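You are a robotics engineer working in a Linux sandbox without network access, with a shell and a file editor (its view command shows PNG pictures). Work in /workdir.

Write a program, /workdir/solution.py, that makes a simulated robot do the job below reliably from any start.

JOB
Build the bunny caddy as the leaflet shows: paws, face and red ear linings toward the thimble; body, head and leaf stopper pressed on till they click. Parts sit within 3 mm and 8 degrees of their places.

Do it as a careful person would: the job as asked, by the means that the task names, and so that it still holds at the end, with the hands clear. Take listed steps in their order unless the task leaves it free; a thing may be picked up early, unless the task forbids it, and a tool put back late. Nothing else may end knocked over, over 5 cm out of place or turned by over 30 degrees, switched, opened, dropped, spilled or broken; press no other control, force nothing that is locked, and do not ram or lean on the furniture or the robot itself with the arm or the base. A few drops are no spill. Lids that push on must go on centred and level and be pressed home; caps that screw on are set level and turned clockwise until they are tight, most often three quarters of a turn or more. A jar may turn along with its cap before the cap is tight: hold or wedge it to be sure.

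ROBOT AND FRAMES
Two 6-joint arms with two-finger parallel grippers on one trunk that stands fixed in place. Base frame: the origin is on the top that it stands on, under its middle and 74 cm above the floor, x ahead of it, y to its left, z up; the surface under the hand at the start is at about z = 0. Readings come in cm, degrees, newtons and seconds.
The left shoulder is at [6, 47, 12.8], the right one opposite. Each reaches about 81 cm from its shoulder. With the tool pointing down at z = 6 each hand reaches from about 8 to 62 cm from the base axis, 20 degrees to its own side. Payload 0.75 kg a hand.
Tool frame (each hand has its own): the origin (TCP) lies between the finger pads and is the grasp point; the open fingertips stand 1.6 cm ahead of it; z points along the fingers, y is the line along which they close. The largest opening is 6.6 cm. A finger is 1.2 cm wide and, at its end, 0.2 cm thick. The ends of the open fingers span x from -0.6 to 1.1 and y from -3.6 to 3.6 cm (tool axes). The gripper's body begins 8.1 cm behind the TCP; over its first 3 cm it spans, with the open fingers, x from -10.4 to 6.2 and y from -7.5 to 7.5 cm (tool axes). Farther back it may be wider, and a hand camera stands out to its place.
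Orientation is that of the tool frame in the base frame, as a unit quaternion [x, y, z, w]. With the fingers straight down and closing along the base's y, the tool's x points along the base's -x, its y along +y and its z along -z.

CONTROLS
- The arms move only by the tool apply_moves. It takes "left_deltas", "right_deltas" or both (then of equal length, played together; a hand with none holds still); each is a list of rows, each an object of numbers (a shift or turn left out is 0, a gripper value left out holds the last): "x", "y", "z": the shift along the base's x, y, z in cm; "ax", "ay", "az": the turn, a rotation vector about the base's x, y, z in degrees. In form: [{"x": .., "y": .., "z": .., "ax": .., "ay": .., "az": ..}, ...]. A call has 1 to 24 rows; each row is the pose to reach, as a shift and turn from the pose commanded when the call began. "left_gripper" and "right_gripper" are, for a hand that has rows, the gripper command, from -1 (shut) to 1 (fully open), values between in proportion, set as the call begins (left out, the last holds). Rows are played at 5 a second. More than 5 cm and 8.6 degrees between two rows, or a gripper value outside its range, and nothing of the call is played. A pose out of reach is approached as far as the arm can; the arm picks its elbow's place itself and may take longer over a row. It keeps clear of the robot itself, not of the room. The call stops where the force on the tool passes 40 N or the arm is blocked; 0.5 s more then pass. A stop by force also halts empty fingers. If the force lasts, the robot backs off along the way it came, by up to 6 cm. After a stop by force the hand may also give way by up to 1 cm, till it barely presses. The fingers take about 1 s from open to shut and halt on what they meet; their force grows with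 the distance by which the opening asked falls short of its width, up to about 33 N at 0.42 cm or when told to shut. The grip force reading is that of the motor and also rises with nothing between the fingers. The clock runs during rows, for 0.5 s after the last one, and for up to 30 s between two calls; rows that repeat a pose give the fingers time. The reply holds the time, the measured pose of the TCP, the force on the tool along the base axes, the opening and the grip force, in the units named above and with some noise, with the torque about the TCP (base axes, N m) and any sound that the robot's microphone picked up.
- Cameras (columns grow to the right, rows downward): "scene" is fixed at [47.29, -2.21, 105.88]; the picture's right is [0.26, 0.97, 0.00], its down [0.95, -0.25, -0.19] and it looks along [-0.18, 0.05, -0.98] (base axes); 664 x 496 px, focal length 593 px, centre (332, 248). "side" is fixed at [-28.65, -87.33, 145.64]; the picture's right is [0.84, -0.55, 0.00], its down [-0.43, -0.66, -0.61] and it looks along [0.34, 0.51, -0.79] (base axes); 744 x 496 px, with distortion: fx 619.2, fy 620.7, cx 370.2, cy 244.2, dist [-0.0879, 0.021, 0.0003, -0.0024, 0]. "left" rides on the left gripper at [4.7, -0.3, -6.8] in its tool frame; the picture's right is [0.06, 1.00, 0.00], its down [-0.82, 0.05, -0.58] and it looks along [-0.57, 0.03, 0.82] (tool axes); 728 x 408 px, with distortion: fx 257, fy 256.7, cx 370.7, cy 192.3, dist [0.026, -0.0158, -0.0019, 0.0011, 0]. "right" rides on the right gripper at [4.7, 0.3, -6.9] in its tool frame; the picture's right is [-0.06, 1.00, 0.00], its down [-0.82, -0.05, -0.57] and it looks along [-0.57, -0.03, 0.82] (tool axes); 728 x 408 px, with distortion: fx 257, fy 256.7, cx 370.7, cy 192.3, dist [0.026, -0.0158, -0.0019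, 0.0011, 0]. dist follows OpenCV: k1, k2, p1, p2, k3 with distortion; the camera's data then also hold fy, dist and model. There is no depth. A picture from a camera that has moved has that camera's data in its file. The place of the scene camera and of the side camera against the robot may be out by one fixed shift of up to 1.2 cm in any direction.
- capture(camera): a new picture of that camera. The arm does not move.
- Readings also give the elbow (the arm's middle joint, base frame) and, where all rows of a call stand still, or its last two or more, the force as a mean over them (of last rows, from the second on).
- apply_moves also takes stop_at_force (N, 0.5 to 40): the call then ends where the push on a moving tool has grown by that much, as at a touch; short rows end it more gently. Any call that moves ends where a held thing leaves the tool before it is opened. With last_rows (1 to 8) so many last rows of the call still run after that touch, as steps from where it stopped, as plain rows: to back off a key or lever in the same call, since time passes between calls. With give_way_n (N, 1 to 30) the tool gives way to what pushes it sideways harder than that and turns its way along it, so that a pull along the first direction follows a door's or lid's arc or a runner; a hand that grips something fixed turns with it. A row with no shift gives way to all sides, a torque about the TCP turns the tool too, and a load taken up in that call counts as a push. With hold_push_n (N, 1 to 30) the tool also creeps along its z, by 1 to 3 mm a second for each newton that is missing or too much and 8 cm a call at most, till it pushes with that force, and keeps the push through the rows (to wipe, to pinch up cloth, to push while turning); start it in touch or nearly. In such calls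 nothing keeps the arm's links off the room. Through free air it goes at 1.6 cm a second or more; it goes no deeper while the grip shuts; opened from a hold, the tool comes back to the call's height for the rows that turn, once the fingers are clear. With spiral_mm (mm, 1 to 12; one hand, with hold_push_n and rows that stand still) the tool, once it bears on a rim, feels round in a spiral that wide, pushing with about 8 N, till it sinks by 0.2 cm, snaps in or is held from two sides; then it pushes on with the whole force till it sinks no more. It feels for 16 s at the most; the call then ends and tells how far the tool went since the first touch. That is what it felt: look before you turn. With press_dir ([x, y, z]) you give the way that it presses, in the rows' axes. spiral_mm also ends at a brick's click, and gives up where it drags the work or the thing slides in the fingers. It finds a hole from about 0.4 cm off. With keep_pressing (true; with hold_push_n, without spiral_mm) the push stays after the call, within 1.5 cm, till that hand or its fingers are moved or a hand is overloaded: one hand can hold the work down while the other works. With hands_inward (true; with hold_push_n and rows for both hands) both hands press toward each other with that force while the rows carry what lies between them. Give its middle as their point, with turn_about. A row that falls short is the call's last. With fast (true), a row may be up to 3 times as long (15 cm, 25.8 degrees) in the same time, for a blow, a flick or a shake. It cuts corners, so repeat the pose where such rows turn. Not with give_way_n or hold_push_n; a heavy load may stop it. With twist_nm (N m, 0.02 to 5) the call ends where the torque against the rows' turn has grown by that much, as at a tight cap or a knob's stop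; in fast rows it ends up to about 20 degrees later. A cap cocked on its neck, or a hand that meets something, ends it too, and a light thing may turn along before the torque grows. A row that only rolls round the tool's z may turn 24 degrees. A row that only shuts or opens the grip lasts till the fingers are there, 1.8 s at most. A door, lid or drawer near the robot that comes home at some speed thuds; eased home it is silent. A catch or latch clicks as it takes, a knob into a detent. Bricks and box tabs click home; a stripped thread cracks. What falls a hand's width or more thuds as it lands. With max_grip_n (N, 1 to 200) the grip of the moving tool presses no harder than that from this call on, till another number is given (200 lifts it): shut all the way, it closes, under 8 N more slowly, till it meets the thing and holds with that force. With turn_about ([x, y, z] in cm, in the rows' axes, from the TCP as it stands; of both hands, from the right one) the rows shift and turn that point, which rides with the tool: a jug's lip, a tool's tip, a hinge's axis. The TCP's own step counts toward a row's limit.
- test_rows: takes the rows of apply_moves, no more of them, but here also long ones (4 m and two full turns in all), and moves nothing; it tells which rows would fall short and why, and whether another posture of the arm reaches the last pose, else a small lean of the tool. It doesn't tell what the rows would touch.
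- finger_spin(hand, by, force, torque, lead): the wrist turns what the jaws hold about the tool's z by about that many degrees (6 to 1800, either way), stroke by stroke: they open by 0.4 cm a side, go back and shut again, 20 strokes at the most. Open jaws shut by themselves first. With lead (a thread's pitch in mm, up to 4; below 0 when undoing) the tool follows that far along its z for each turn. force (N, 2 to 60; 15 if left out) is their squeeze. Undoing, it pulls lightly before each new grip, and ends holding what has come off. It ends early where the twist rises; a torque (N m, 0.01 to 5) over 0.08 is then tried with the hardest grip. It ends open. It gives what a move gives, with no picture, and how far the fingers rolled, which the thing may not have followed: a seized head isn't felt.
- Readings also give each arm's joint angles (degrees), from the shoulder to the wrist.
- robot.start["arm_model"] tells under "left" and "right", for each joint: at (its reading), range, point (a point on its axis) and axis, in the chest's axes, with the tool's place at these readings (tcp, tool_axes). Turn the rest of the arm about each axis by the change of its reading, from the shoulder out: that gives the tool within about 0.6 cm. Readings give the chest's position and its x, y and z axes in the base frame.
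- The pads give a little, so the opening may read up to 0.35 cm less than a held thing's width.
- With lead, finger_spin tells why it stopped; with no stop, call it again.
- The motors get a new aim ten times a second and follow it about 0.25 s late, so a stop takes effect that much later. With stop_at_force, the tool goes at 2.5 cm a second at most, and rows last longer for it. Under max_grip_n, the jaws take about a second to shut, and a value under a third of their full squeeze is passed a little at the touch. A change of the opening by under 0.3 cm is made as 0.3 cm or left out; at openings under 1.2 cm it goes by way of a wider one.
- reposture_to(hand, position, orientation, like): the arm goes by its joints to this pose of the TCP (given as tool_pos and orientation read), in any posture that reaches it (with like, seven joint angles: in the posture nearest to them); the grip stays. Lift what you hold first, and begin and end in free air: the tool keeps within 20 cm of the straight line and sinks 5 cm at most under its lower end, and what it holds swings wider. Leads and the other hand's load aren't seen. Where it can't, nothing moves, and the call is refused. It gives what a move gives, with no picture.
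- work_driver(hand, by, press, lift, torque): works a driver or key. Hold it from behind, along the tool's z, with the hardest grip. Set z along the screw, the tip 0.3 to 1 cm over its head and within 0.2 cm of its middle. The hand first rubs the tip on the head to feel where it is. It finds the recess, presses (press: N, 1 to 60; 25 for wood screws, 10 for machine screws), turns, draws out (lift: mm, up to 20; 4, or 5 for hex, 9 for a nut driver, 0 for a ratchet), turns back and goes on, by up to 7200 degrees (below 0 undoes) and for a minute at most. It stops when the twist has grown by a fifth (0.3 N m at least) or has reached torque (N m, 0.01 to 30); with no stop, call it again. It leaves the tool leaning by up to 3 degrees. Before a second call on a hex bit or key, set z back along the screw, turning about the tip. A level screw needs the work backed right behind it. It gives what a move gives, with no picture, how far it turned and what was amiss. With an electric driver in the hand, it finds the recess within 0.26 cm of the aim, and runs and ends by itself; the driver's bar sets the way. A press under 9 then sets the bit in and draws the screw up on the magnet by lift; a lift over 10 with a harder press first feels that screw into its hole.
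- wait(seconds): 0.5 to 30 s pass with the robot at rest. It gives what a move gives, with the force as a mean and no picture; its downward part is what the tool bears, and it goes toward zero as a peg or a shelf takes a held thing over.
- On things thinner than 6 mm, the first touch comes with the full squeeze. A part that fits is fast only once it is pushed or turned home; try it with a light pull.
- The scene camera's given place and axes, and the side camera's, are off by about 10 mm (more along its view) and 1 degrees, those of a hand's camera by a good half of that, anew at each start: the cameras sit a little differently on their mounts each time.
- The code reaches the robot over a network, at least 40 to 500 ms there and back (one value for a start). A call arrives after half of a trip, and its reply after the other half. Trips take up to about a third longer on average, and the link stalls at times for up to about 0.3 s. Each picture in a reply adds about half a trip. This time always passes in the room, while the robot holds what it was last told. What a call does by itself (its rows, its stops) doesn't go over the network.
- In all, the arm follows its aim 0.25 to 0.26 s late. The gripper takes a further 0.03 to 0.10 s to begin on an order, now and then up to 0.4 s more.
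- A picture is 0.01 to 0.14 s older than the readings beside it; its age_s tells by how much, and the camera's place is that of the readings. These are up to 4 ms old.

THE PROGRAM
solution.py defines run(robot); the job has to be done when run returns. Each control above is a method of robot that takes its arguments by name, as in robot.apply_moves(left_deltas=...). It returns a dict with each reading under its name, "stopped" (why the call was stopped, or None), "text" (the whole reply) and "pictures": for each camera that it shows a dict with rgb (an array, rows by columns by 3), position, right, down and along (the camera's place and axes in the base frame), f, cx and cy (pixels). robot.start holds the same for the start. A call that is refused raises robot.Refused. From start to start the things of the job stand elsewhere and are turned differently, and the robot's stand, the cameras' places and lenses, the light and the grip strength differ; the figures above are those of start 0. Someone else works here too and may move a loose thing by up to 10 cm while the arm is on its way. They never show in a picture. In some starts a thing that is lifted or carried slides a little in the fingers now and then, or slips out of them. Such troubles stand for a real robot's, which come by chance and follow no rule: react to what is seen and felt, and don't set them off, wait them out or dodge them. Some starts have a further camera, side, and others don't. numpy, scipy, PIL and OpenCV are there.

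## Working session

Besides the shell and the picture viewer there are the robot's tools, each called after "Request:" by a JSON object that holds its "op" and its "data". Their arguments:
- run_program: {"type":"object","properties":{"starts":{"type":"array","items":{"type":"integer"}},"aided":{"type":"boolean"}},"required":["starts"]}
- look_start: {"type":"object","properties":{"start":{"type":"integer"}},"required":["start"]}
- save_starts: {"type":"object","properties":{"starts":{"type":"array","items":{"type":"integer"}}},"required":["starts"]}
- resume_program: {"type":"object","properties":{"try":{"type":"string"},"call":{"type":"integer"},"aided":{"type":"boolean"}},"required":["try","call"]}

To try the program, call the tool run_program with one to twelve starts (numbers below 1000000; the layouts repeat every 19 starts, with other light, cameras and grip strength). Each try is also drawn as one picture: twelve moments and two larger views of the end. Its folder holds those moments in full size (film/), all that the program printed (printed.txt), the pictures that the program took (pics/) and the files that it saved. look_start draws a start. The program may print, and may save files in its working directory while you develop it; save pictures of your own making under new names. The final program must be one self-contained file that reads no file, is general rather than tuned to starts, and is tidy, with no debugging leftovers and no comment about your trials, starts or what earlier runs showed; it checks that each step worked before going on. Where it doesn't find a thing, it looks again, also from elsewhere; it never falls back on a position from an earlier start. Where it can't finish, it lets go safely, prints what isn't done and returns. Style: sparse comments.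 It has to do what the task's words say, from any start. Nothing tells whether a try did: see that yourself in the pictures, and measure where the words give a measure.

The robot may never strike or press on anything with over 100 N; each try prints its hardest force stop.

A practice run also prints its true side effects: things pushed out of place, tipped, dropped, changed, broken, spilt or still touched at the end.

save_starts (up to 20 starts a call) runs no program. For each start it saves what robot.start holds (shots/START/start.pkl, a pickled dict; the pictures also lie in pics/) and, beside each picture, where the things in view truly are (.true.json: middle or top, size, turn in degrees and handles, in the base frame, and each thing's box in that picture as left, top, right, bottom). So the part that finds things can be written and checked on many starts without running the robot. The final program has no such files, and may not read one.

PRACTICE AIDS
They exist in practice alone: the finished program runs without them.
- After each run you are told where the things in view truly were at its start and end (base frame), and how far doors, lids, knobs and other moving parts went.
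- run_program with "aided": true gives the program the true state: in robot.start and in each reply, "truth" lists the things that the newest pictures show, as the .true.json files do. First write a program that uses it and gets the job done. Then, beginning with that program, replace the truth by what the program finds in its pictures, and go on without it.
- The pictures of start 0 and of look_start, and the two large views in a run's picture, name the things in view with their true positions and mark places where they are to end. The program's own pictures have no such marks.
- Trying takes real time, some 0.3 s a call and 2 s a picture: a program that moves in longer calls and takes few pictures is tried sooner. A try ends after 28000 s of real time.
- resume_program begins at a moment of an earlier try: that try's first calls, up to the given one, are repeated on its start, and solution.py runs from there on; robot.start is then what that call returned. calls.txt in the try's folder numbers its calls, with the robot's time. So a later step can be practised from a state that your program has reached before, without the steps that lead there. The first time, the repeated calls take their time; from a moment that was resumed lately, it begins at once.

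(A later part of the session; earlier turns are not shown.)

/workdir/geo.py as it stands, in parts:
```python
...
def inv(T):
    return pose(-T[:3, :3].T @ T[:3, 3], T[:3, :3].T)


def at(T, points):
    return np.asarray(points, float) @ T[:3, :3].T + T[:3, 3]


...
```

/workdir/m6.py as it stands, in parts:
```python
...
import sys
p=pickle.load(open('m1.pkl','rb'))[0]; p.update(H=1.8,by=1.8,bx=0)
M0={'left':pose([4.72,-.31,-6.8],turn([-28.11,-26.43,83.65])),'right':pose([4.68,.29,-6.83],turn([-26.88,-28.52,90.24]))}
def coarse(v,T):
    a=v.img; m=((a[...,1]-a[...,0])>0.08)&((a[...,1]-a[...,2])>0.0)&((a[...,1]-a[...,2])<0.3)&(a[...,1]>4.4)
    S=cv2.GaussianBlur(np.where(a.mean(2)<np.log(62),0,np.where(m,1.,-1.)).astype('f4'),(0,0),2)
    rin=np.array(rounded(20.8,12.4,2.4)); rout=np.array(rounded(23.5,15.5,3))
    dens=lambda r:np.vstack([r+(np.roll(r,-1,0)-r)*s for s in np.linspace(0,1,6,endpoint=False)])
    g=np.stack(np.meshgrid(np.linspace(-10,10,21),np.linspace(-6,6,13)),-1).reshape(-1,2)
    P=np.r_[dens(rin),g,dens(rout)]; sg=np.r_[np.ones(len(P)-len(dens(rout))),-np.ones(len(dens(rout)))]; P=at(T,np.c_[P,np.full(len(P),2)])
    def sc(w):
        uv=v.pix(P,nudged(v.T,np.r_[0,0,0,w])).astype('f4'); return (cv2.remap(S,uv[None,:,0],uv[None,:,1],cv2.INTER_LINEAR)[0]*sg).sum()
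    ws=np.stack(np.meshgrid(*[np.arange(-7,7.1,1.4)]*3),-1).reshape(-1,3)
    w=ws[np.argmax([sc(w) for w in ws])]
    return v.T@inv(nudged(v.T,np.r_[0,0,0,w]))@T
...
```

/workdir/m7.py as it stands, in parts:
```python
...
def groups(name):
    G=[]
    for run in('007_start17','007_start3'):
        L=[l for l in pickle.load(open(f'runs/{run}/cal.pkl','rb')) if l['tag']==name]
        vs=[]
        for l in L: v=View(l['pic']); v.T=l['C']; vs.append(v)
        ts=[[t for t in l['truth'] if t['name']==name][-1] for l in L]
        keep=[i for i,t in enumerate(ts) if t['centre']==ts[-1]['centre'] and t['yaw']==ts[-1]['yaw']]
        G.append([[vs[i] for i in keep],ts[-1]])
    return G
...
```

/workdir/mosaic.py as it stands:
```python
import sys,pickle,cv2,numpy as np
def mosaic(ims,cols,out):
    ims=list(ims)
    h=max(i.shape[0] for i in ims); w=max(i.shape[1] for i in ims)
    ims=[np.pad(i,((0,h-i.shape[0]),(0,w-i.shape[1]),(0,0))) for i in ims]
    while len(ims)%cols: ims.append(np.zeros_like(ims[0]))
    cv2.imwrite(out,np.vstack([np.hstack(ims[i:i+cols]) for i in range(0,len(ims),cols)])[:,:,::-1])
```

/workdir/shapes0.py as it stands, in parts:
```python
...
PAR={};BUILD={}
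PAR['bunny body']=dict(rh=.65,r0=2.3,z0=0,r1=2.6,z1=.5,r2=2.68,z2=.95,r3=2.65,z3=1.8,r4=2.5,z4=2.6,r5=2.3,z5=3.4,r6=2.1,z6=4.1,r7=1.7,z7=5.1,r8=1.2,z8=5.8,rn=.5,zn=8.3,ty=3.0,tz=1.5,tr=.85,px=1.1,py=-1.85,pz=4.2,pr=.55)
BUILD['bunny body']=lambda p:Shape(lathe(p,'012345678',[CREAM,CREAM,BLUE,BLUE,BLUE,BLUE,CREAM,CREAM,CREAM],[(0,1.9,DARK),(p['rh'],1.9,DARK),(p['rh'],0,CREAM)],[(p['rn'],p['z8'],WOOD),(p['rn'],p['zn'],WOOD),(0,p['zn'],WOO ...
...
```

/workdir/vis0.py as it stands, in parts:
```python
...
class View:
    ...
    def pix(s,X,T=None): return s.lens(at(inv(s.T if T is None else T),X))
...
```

View /workdir/view/a.png

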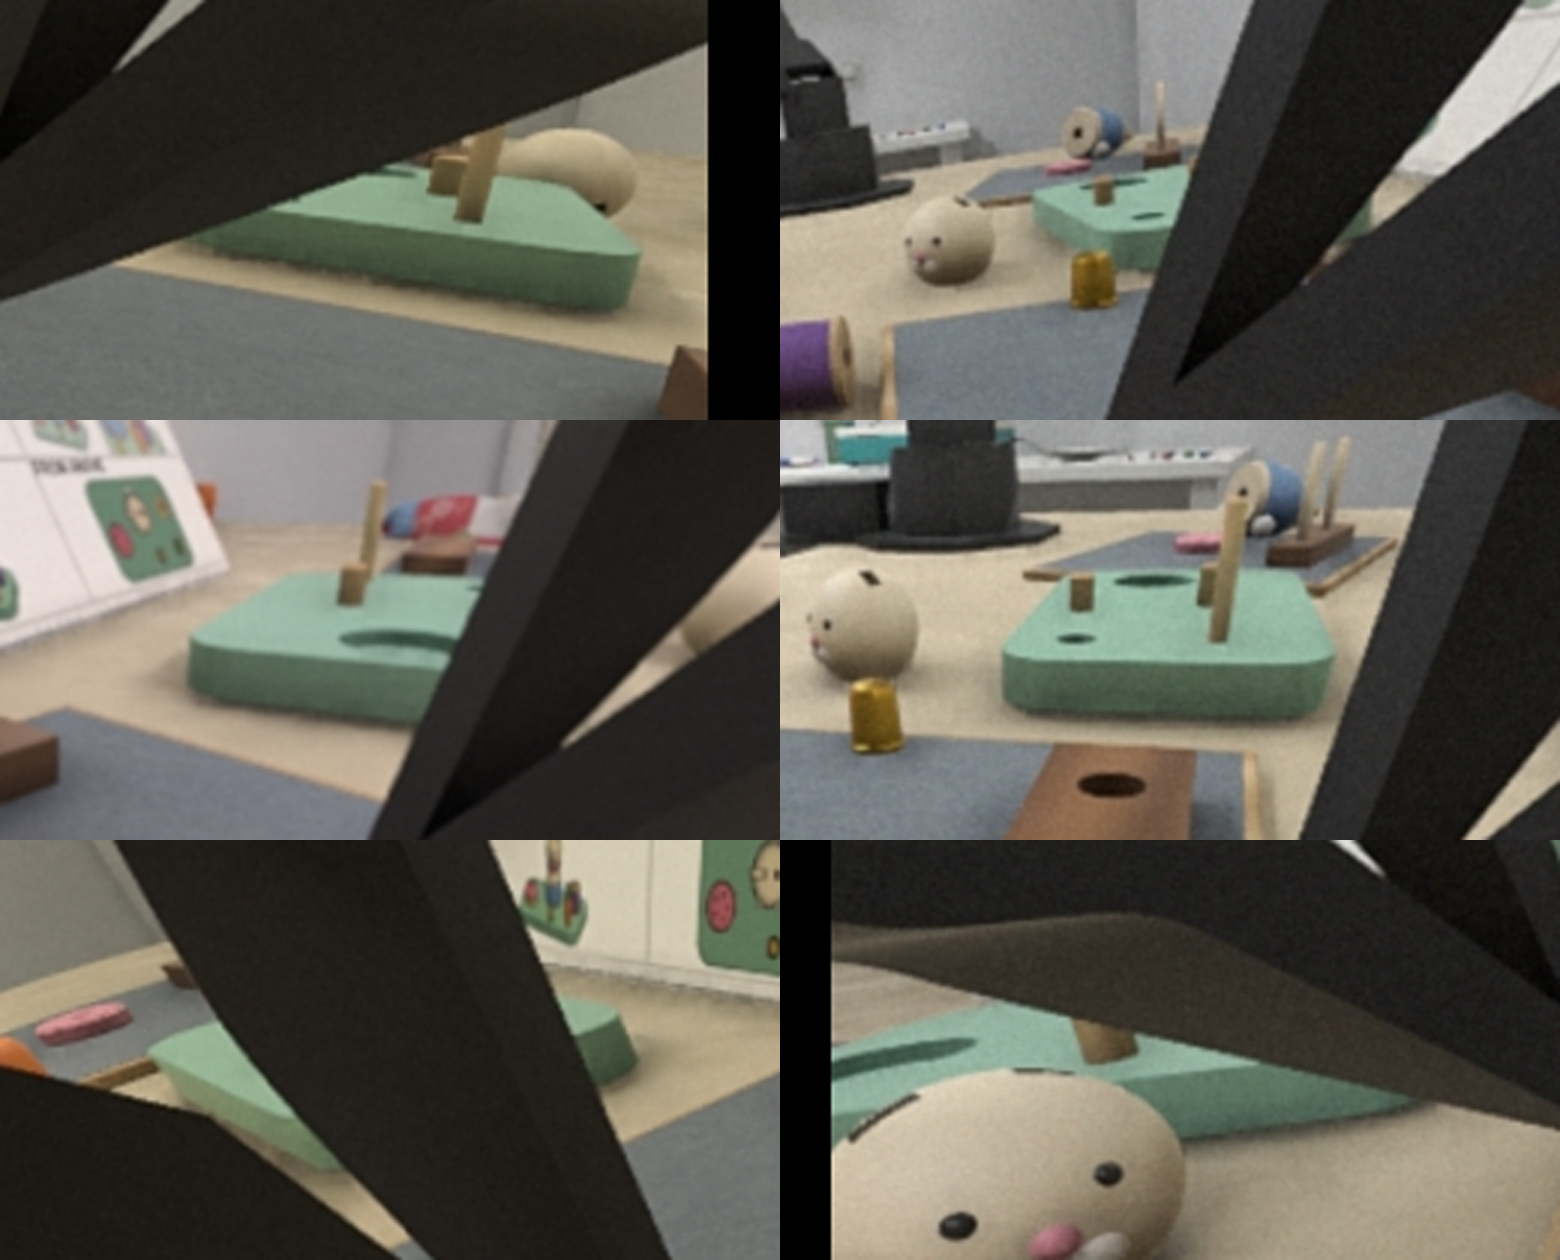

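```bash
cd /workdir && sed -i 's/p.update(H=1.8,by=1.8,bx=0)/p.update(H=2.4,by=1.8,bx=0)/; s/np.full(len(P),2)\])/np.full(len(P),2.4)])/' m6.py && python m6.py 007_start17 007_start3 && sed -i 's/        G.append(\[\[vs\[i\] for i in keep\],ts\[-1\]\])/        if ts: G.append([[vs[i] for i in keep],ts[-1]])/' m7.py && sed -i "s/z6=4.1,r7/z6=4.15,r7/; s/r5=2.3,z5=3.4,r6=2.1/r5=2.55,z5=3.4,r6=2.35/" shapes0.py && rm -f m7.pkl && export OMP_NUM_THREADS=1 && time python m7.py 'bunny body' 'bunny head' pincushion 'wooden spool' thimble 'carrot needle tube' 'leaf stopper' 'wooden ear' 'bunny collar'
```

```text
007_start17
[-0.3   0.22 -0.19  0.51  2.64 -3.52  0.39 -0.13 -0.02  0.13  0.09 -0.15  0.85  0.19  0.12  0.05 -0.08]
[-0.67  0.04  0.12  2.85  2.09 -2.24 -0.2   0.09  0.62 -0.28  0.11 -0.13  0.77 -0.4   0.15  0.2   0.12]
[-0.    0.   -0.02]
[0.56 0.43 0.65 0.37 0.51 0.48]
007_start3
[-1.62  0.21  0.24  4.83  0.14  0.71  0.52  0.74 -0.53  0.35 -0.28 -0.03  0.29 -0.46  0.37  0.32 -0.1 ]
[ 1.13  0.06  0.81 -3.98 -0.44  1.08 -0.1   0.13  0.06 -0.03  0.02  0.04  0.19  0.39  0.12  0.05 -0.29]
[-0.    0.    0.01]
[0.66 0.51 0.76 0.52 0.73 0.67]
bunny body 0.82 rh=0.650, r0=2.309, z0=0.000, r1=2.576, z1=0.497, r2=2.667, z2=0.645, r3=2.741, z3=1.800, r4=2.708, z4=2.600, r5=2.591, z5=3.400, r6=2.374, z6=4.289, r7=1.824, z7=5.592, r8=1.314, z8=6.213, rn=0.497, zn=8.290, ty=2.896, tz=1.316, tr=0.897, px=1.097, py=-2.161, pz=4.196, pr=0.648
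   centre err [-0.118 -0.086 -0.005] yaw -82.2 -82.0 tilt 101.3 101 origin z 3.25
   centre err [ 0.05  -0.101  0.115] yaw -36.0 -36.0 tilt 101.7 101 origin z 4.15
bunny head 0.61 a=2.621, b=2.619, c=2.609, zc=2.350, sx=1.135, hx=0.467, hy=0.305, ex=0.901, ey=-1.989, ez=2.951, er=0.373, ny=-2.350, nz=2.200, nr=0.270, cx=0.400, cy=-1.878, cz=1.895, cr=0.579, rh=0.489, rf=0.490
   centre err [-0.028  0.156  0.062] yaw -6.8 -16.0 tilt 131.6 131 origin z 3.93
   centre err [-0.027 -0.118 -0.133] yaw -37.0 -37.0 tilt 0.2 0 origin z -0.13
pincushion 0.77 r0=2.218, z0=0.000, r1=2.179, z1=1.978, r2=2.166, z2=2.400, r3=1.927, z3=3.050, r4=1.437, z4=3.550, r5=0.600, z5=3.965, zt=3.900
   centre err [-0.051  0.011  0.175] yaw 139.6 13.0 tilt 20.1 20 origin z 0.9
   centre err [-0.046  0.04   0.154] yaw -161.9 -162.0 tilt 0.2 0 origin z 0.95
wooden spool 0.67 ri=0.444, R=1.700, t=0.332, r=1.619, h=4.231
   centre err [-0.035 -0.006  0.011] yaw -73.9 -76.0 tilt 0.1 0 origin z 0.01
   centre err [0.025 0.125 0.041] yaw 86.9 -90.0 tilt 90.0 90 origin z 1.64
thimble 0.65 ri=0.800, r0=0.968, z0=0.000, r1=0.996, z1=0.250, r2=0.872, z2=0.350, r3=0.774, z3=1.895, r4=0.679, z4=2.149, zt=2.200
   centre err [ 0.038 -0.019 -0.013] yaw -60.2 -60.0 tilt 0.2 0 origin z -0.01
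   centre err [0.006 0.037 0.033] yaw 38.8 39.0 tilt 0.2 0 origin z 0.83
carrot needle tube 0.76 r0=0.772, z0=0.000, r1=0.759, z1=0.800, r2=0.781, z2=1.600, r3=0.930, z3=2.600, r4=1.073, z4=3.600, r5=1.205, z5=4.600, r6=1.231, z6=5.500, r7=1.055, z7=6.223, ri=0.503
   centre err [-0.084  0.037  0.254] yaw 98.8 99.0 tilt 0.0 0 origin z 0.25
leaf stopper 0.39 r0=0.501, z0=0.000, r1=0.723, z1=0.894, r2=0.703, z2=1.800, r3=0.872, z3=2.940, r4=0.645, z4=3.413
   centre err [ 0.041 -0.113 -0.   ] yaw -80.4 31.0 tilt 85.0 85 origin z 1.45
   centre err [-0.163 -0.034 -0.002] yaw -165.4 107.0 tilt 85.4 85 origin z 1.46Traceback (most recent call last):
  File "/workdir/m7.py", line 69, in <module>
    gfit(G,B,par,[],(6,4))
    ~~~~^^^^^^^^^^^^^^^^^^
  File "/workdir/m7.py", line 41, in gfit
    b=dg*np.r_[np.zeros(6*ng),np.concatenate([offset(v.T0,v.T) for g,v in V]),p0-q]; sc=0;tot=0
                              ~~~~~~~~~~~~~~^^^^^^^^^^^^^^^^^^^^^^^^^^^^^^^^^
ValueError: need at least one array to concatenate

real	0m10.889s
user	0m10.662s
sys	0m0.228s
```

```bash
cd /workdir && python -c "
import pickle,collections
for r in('007_start17','007_start3'):
    L=pickle.load(open(f'runs/{r}/cal.pkl','rb')); print(collections.Counter(l['tag'] for l in L))
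L=pickle.load(open('runs/004_start0/log.pkl','rb')); print(collections.Counter(l['tag'] for l in L))
from PIL import Image
ims=[Image.open(f'view/{n}.png') for n in('head','tube','stopper')]
W=max(i.width for i in ims); o=Image.new('RGB',(W,sum(i.height for i in ims))); y=0
for i in ims: o.paste(i,(0,y)); y+=i.height
o.save('view/a.png'); print(o.size)
"
```

```text
Counter({'base': 18, 'finger': 12, 'bunny body': 7, 'bunny head': 7, 'bunny collar': 7, 'pincushion': 7, 'wooden spool': 7, 'thimble': 7, 'carrot needle tube': 7, 'leaf stopper': 7, 'gripper': 7})
Counter({'base': 18, 'finger': 12, 'bunny body': 7, 'bunny head': 7, 'bunny collar': 7, 'pincushion': 7, 'wooden spool': 7, 'thimble': 7, 'leaf stopper': 7, 'gripper': 7})
Counter({'body': 6, 'head': 6, 'pincushion': 6, 'wooden spool': 6, 'thimble': 6, 'leaf stopper': 6, 'base': 5, 'carrot needle tube': 5, 'ear': 2, 'collar': 1})
(1600, 2000)
```

View /workdir/view/a.png

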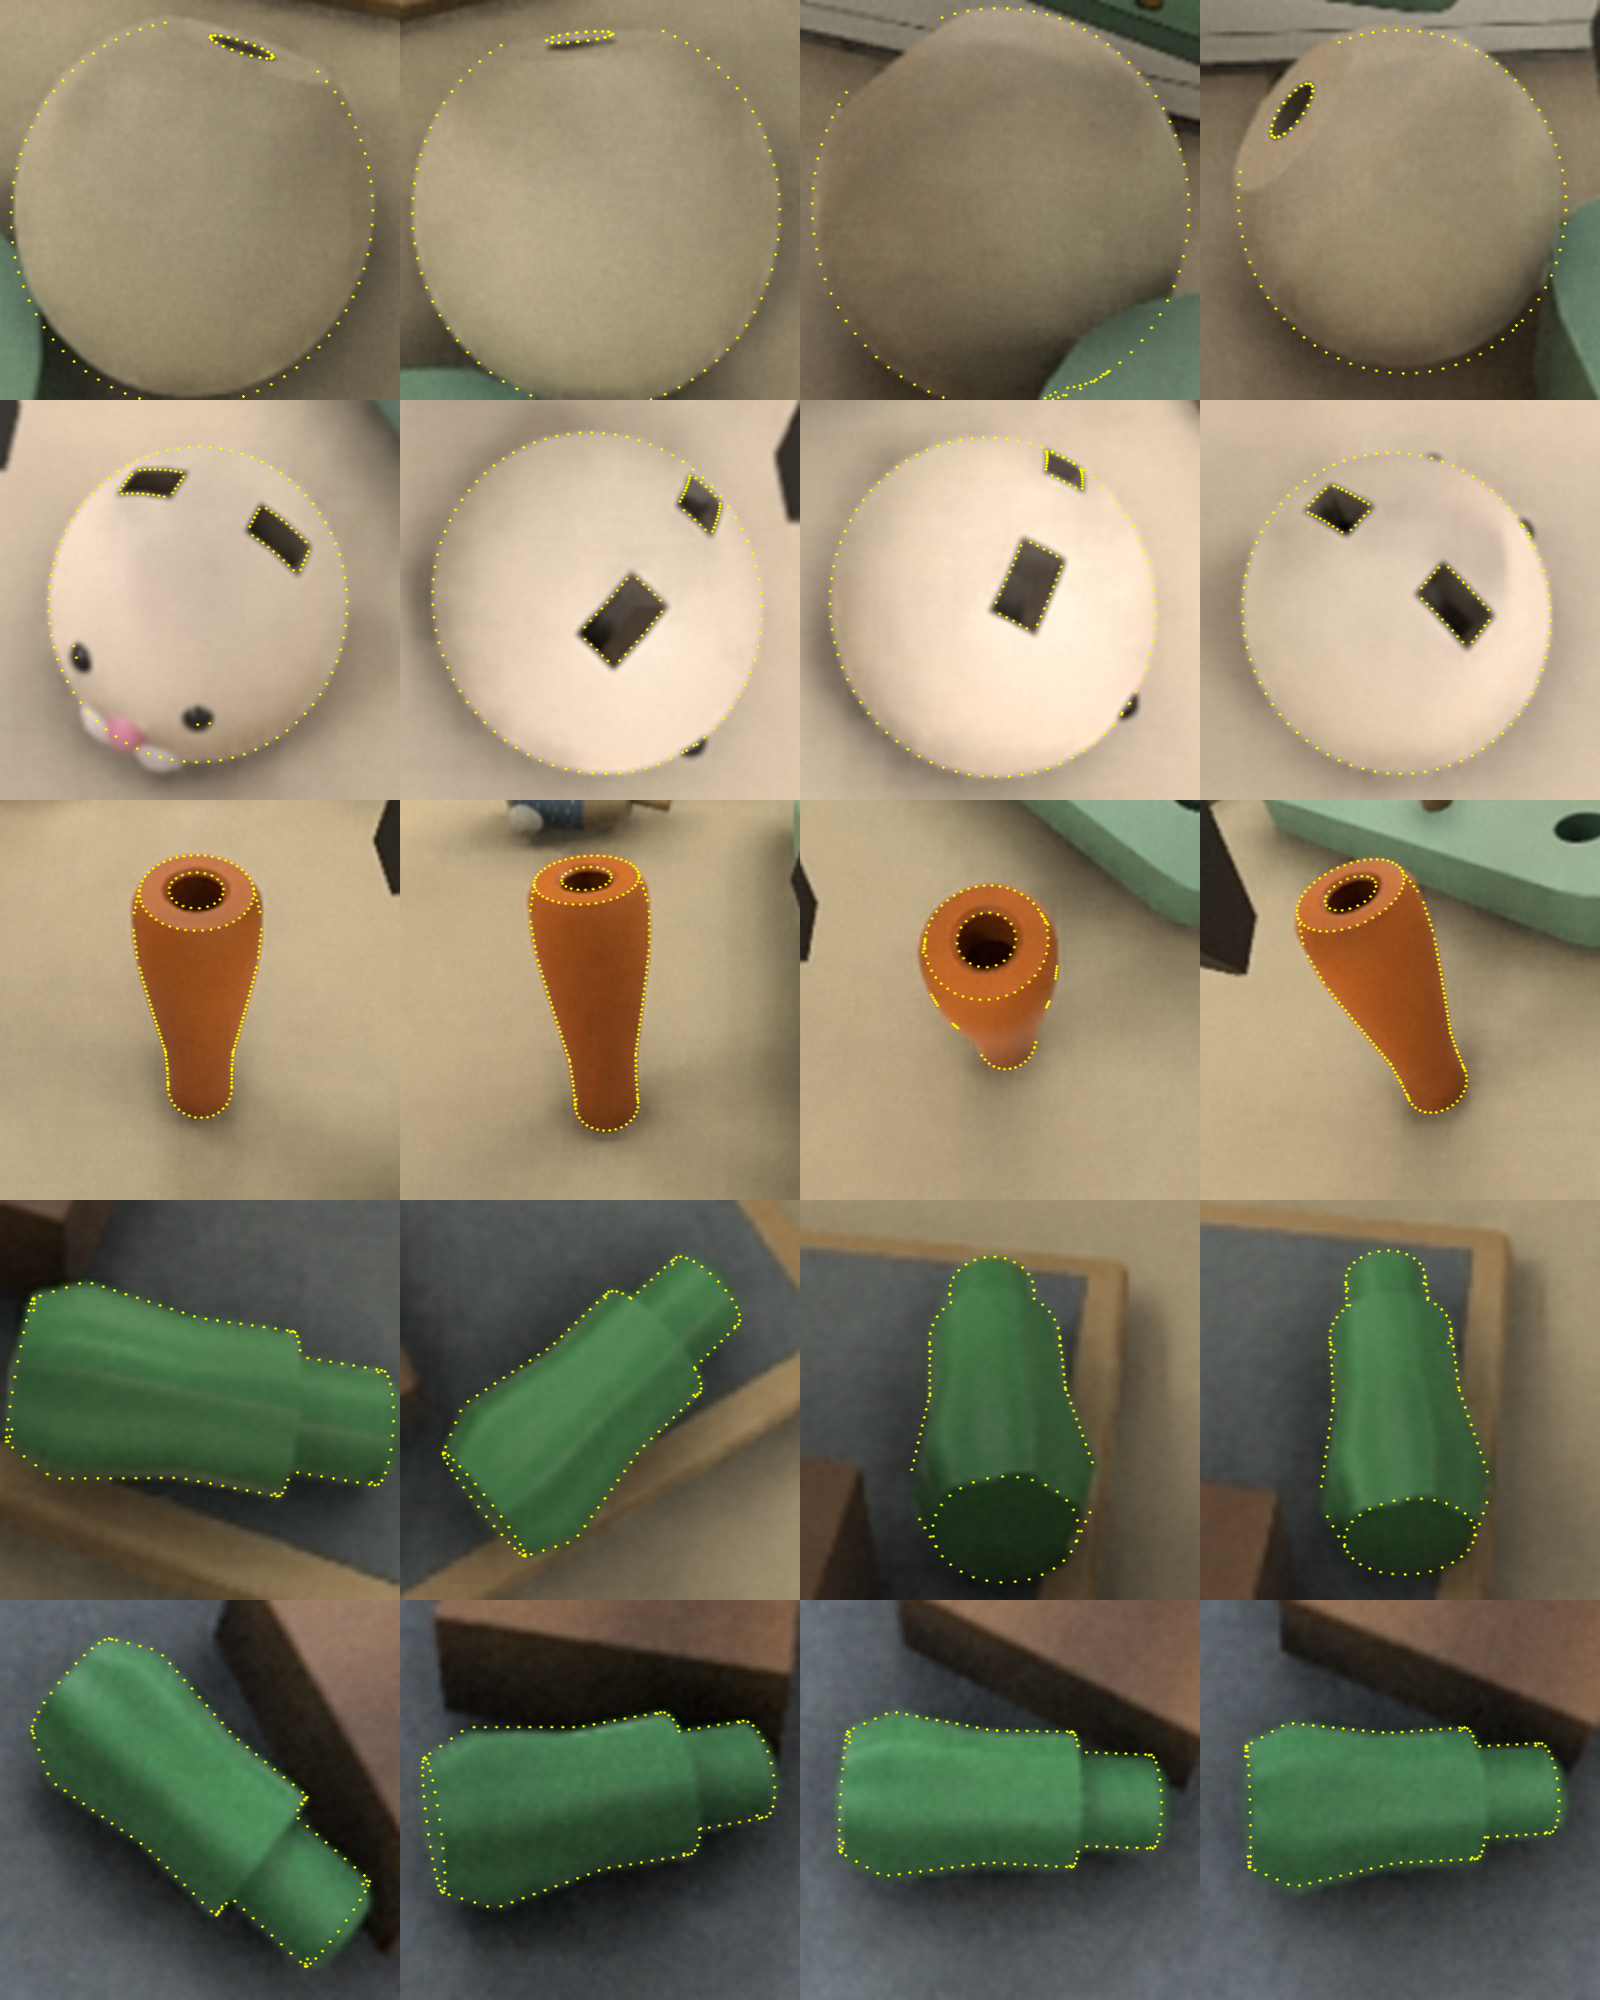

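```bash
cd /workdir
cat > t1.py <<'E'
from vis0 import *
from mosaic import mosaic
L=pickle.load(open(f'runs/007_start3/cal.pkl','rb'))
ims=[]
for l in L:
    if l['tag']=='gripper':
        v=View(l['pic']); v.T=l['C']; T=l['tools']['left']; im=(255*(v.rgb/255.)**.6).astype('u1').copy()
        for a,c in zip(np.eye(3),((255,0,0),(0,255,0),(0,0,255))):
            p=v.pix(at(T,[[0,0,0],a*2])).astype(int); cv2.line(im,tuple(p[0]),tuple(p[1]),c,1)
        ims.append(im[::-1,::-1][:, 100:628])
F=[l for l in L if l['tag']=='finger' and l['cam']=='left']
for l in F[:5:2]: ims.append((255*(l['pic']['rgb']/255.)**.6).astype('u1')[::-1,::-1][:,100:628])
mosaic(ims[:6]+ims[7:],3,'view/a.png')
E
python t1.py
```

```text
(no output)
```

View /workdir/view/a.png

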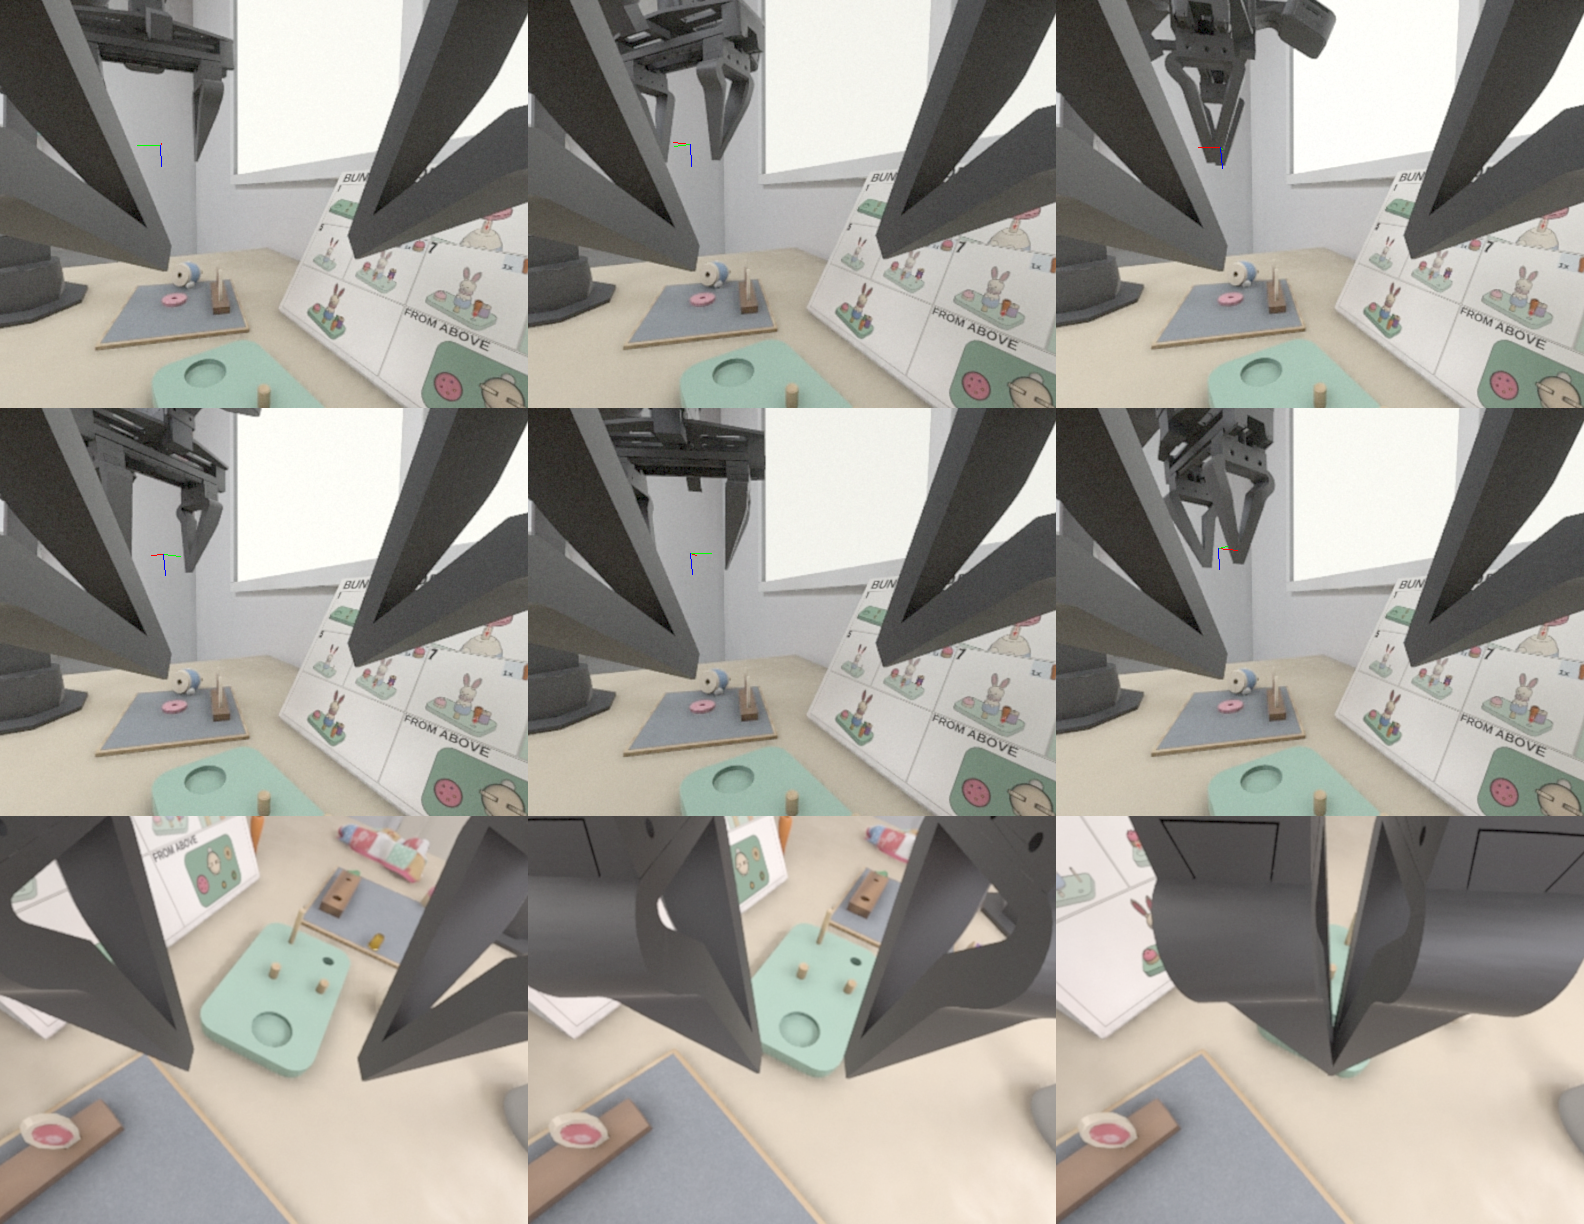

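```bash
cd /workdir && cat > t1.py <<'E'
from vis0 import *
from mosaic import mosaic
V=[]
for run in('007_start3','007_start17'):
  L=pickle.load(open(f'runs/{run}/cal.pkl','rb'))
  for l in L:
    if l['tag']=='gripper':
        v=View(l['pic']); v.T=inv(l['tools']['left'])@l['C']; V.append(v)
def carve(P,slack=1):
    out=np.zeros(len(P),int); seen=np.zeros(len(P),int)
    for v in V:
        g=cv2.GaussianBlur(v.rgb.astype('f4').mean(2),(0,0),.7); uv=v.pix(P); ok=(uv>0).all(1)&(uv<[727,407]).all(1)&(at(inv(v.T),P)[:,2]>1)
        i=np.rint(uv[ok]).astype(int); out[ok]+=g[i[:,1],i[:,0]]>105; seen+=ok
    return (out<=slack)&(seen>=6)
g=np.stack(np.meshgrid(np.arange(-5,5,.1),np.arange(-8,8,.1),np.arange(-8.2,2.5,.2),indexing='ij'),-1); P=g.reshape(-1,3); k=carve(P); Q=P[k]
for z in np.arange(-8.2,2.3,.6):
    s=''
    for sg in(1,-1):
        q=Q[(abs(Q[:,2]-z)<.05)&(Q[:,1]*sg>2)]
        if len(q): s+=f'  x {q[:,0].min():.1f} {q[:,0].max():.1f} y {np.abs(q[:,1]).min():.1f} {np.abs(q[:,1]).max():.1f}'
    print(f'{z:.1f}',s)
g=np.stack(np.meshgrid(np.arange(-13,10,.2),np.arange(-10,10,.2),np.arange(-16,2.5,.2),indexing='ij'),-1); k=carve(g.reshape(-1,3),0).reshape(g.shape[:3])
ims=[cv2.resize((np.clip(k.sum(a)/12,0,1)**.4*255).astype('u1').T,None,fx=4,fy=4,interpolation=0) for a in(1,0,2)]
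ims=[np.dstack([np.pad(i,((0,460-i.shape[0]),(0,460-i.shape[1])))]*3) for i in ims]
for i in ims: i[::20,:,0]=120; i[:,::20,0]=120
mosaic(ims,3,'view/a.png')
E
python t1.py
```

```text
-8.2   x -3.1 3.7 y 2.1 7.6  x -5.0 3.1 y 2.0 8.0
-7.6   x -2.8 2.1 y 2.1 7.6  x -5.0 2.9 y 2.0 7.9
-7.0   x -2.2 2.1 y 2.1 7.5  x -4.1 2.8 y 2.0 7.2
-6.4   x -3.0 2.7 y 4.1 7.2  x -4.1 2.5 y 2.0 7.1
-5.8   x -2.5 3.3 y 4.1 5.9  x -4.1 2.3 y 3.5 7.1
-5.2   x -3.0 3.2 y 4.0 6.0  x -4.1 2.4 y 3.5 6.2
-4.6   x -3.3 3.1 y 3.9 5.9  x -3.6 2.7 y 3.4 6.2
-4.0   x -3.0 2.7 y 4.0 5.9  x -3.5 2.3 y 3.8 6.1
-3.4   x -2.8 2.6 y 4.0 5.7  x -3.2 1.9 y 3.7 6.0
-2.8   x -2.1 2.4 y 3.9 5.5  x -2.8 1.7 y 3.7 5.8
-2.2   x 0.3 2.2 y 3.8 5.3  x -1.3 1.6 y 3.8 5.4
-1.6   x 0.1 2.0 y 3.7 5.0  x -1.1 1.6 y 3.6 5.1
-1.0   x -0.0 1.7 y 3.5 4.8  x -0.9 1.4 y 3.5 4.9
-0.4   x -0.9 1.6 y 3.2 4.6  x -0.7 1.3 y 3.2 4.6
0.2   x -0.6 1.3 y 3.1 4.5  x -0.8 1.2 y 3.1 4.7
0.8   x -0.4 1.1 y 2.6 4.2  x -0.6 1.0 y 3.0 4.6
1.4   x -0.3 0.9 y 2.7 4.2  x -0.4 0.8 y 2.8 4.0
2.0 
```

View /workdir/view/a.png

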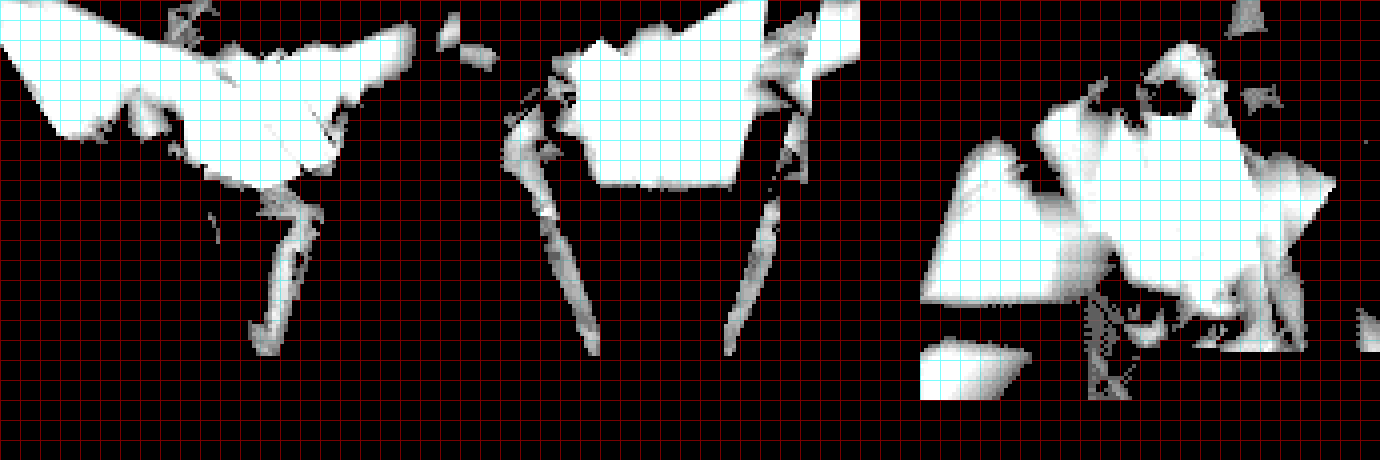

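```bash
cd /workdir && cat > t1.py <<'E'
from vis0 import *
from mosaic import mosaic
sec=[(1.6,-.25,.8,0,.25),(-4.5,-2.7,2.9,.45,2.5),(-5.6,-2.6,2.9,.5,2.6)]
ims=[]
for run,cam in(('007_start3','left'),('007_start17','right')):
  L=pickle.load(open(f'runs/{run}/cal.pkl','rb'))
  F=[l for l in L if l['tag']=='finger' and l['cam']==cam]
  for l in (F[0],F[2],F[3]):
    v=View(l['pic']); v.T=inv(l['tool'])@l['C']; h=l['read'][cam+'_finger_gap']/2; print(h*2,v.T[:3,3])
    im=cv2.resize((255*(v.rgb/255.)**.6).astype('u1'),None,fx=1.1,fy=1.1)
    for sg in(1,-1):
        R=np.array([[[x,sg*(h+y),z] for x,y in((a,c),(b,c),(b,d),(a,d))] for z,a,b,c,d in sec])
        segs=[(R[i,j],R[i,(j+1)%4]) for i in range(3) for j in range(4)]+[(R[i,j],R[i+1,j]) for i in range(2) for j in range(4)]
        for a,b in segs:
            P=a+(b-a)*np.linspace(0,1,12)[:,None]; P=P[at(inv(v.T),P)[:,2]>.6]
            if len(P)>1: cv2.polylines(im,[((v.pix(P)+.5)*1.1).astype(int)],False,(255,255,0),1)
    ims.append(im[::-1,::-1])
mosaic([ims[i] for i in(0,3,1,4,2,5)],2,'view/a.png')
E
python t1.py
```

```text
6.61 [ 5.239  0.428 -7.331]
3.29 [ 5.239  0.428 -7.331]
1.69 [ 5.239  0.428 -7.331]
6.61 [ 4.478  0.381 -6.212]
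3.31 [ 4.478  0.381 -6.212]
1.71 [ 4.478  0.381 -6.212]
```

View /workdir/view/a.png

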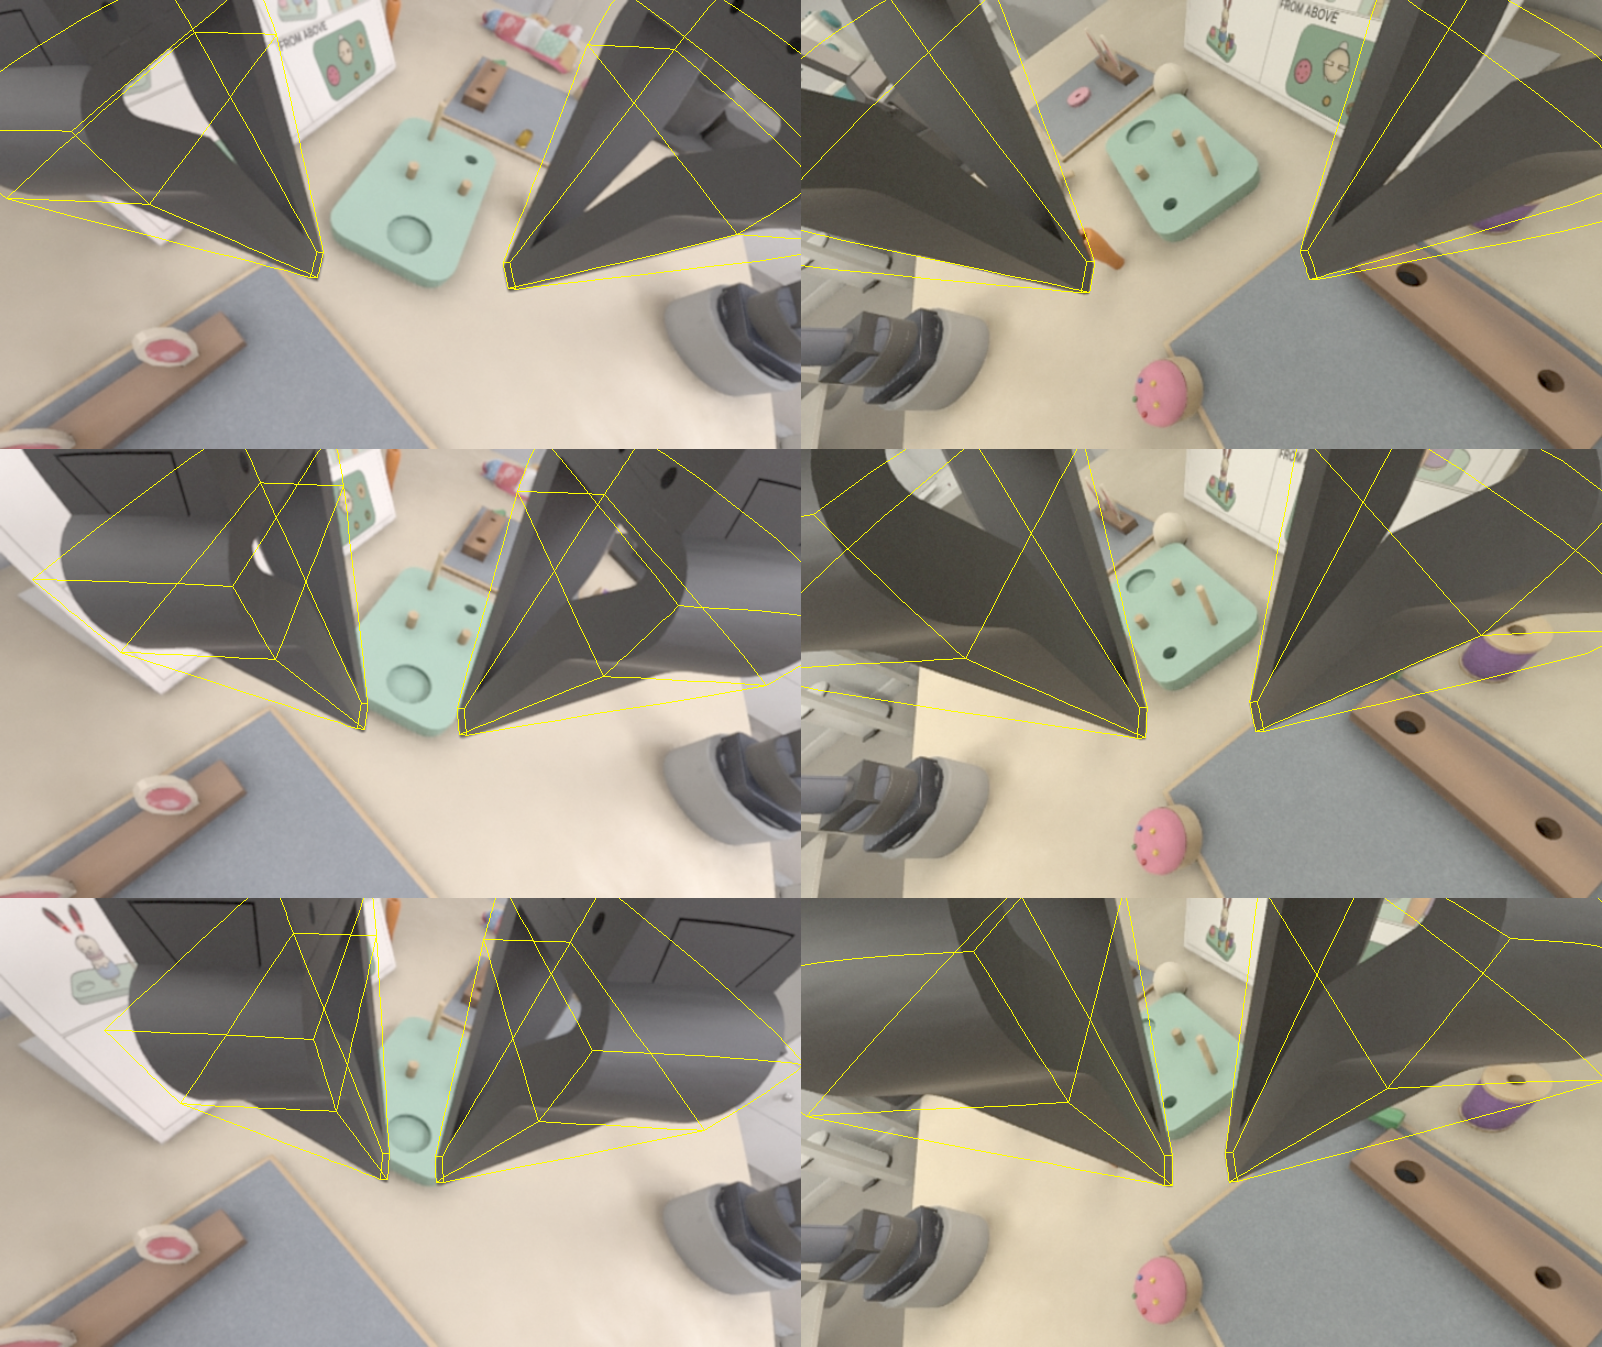

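```bash
cd /workdir
cat > t1.py <<'E'
from vis0 import *
from mosaic import mosaic
ims=[cv2.resize(pickle.load(open(f'shots/{i}/start.pkl','rb'))['pictures']['scene']['rgb'],None,fx=.6,fy=.6,interpolation=cv2.INTER_AREA) for i in range(19)]
mosaic(ims,5,'view/a.png')
E
python t1.py
```

```text
(no output)
```

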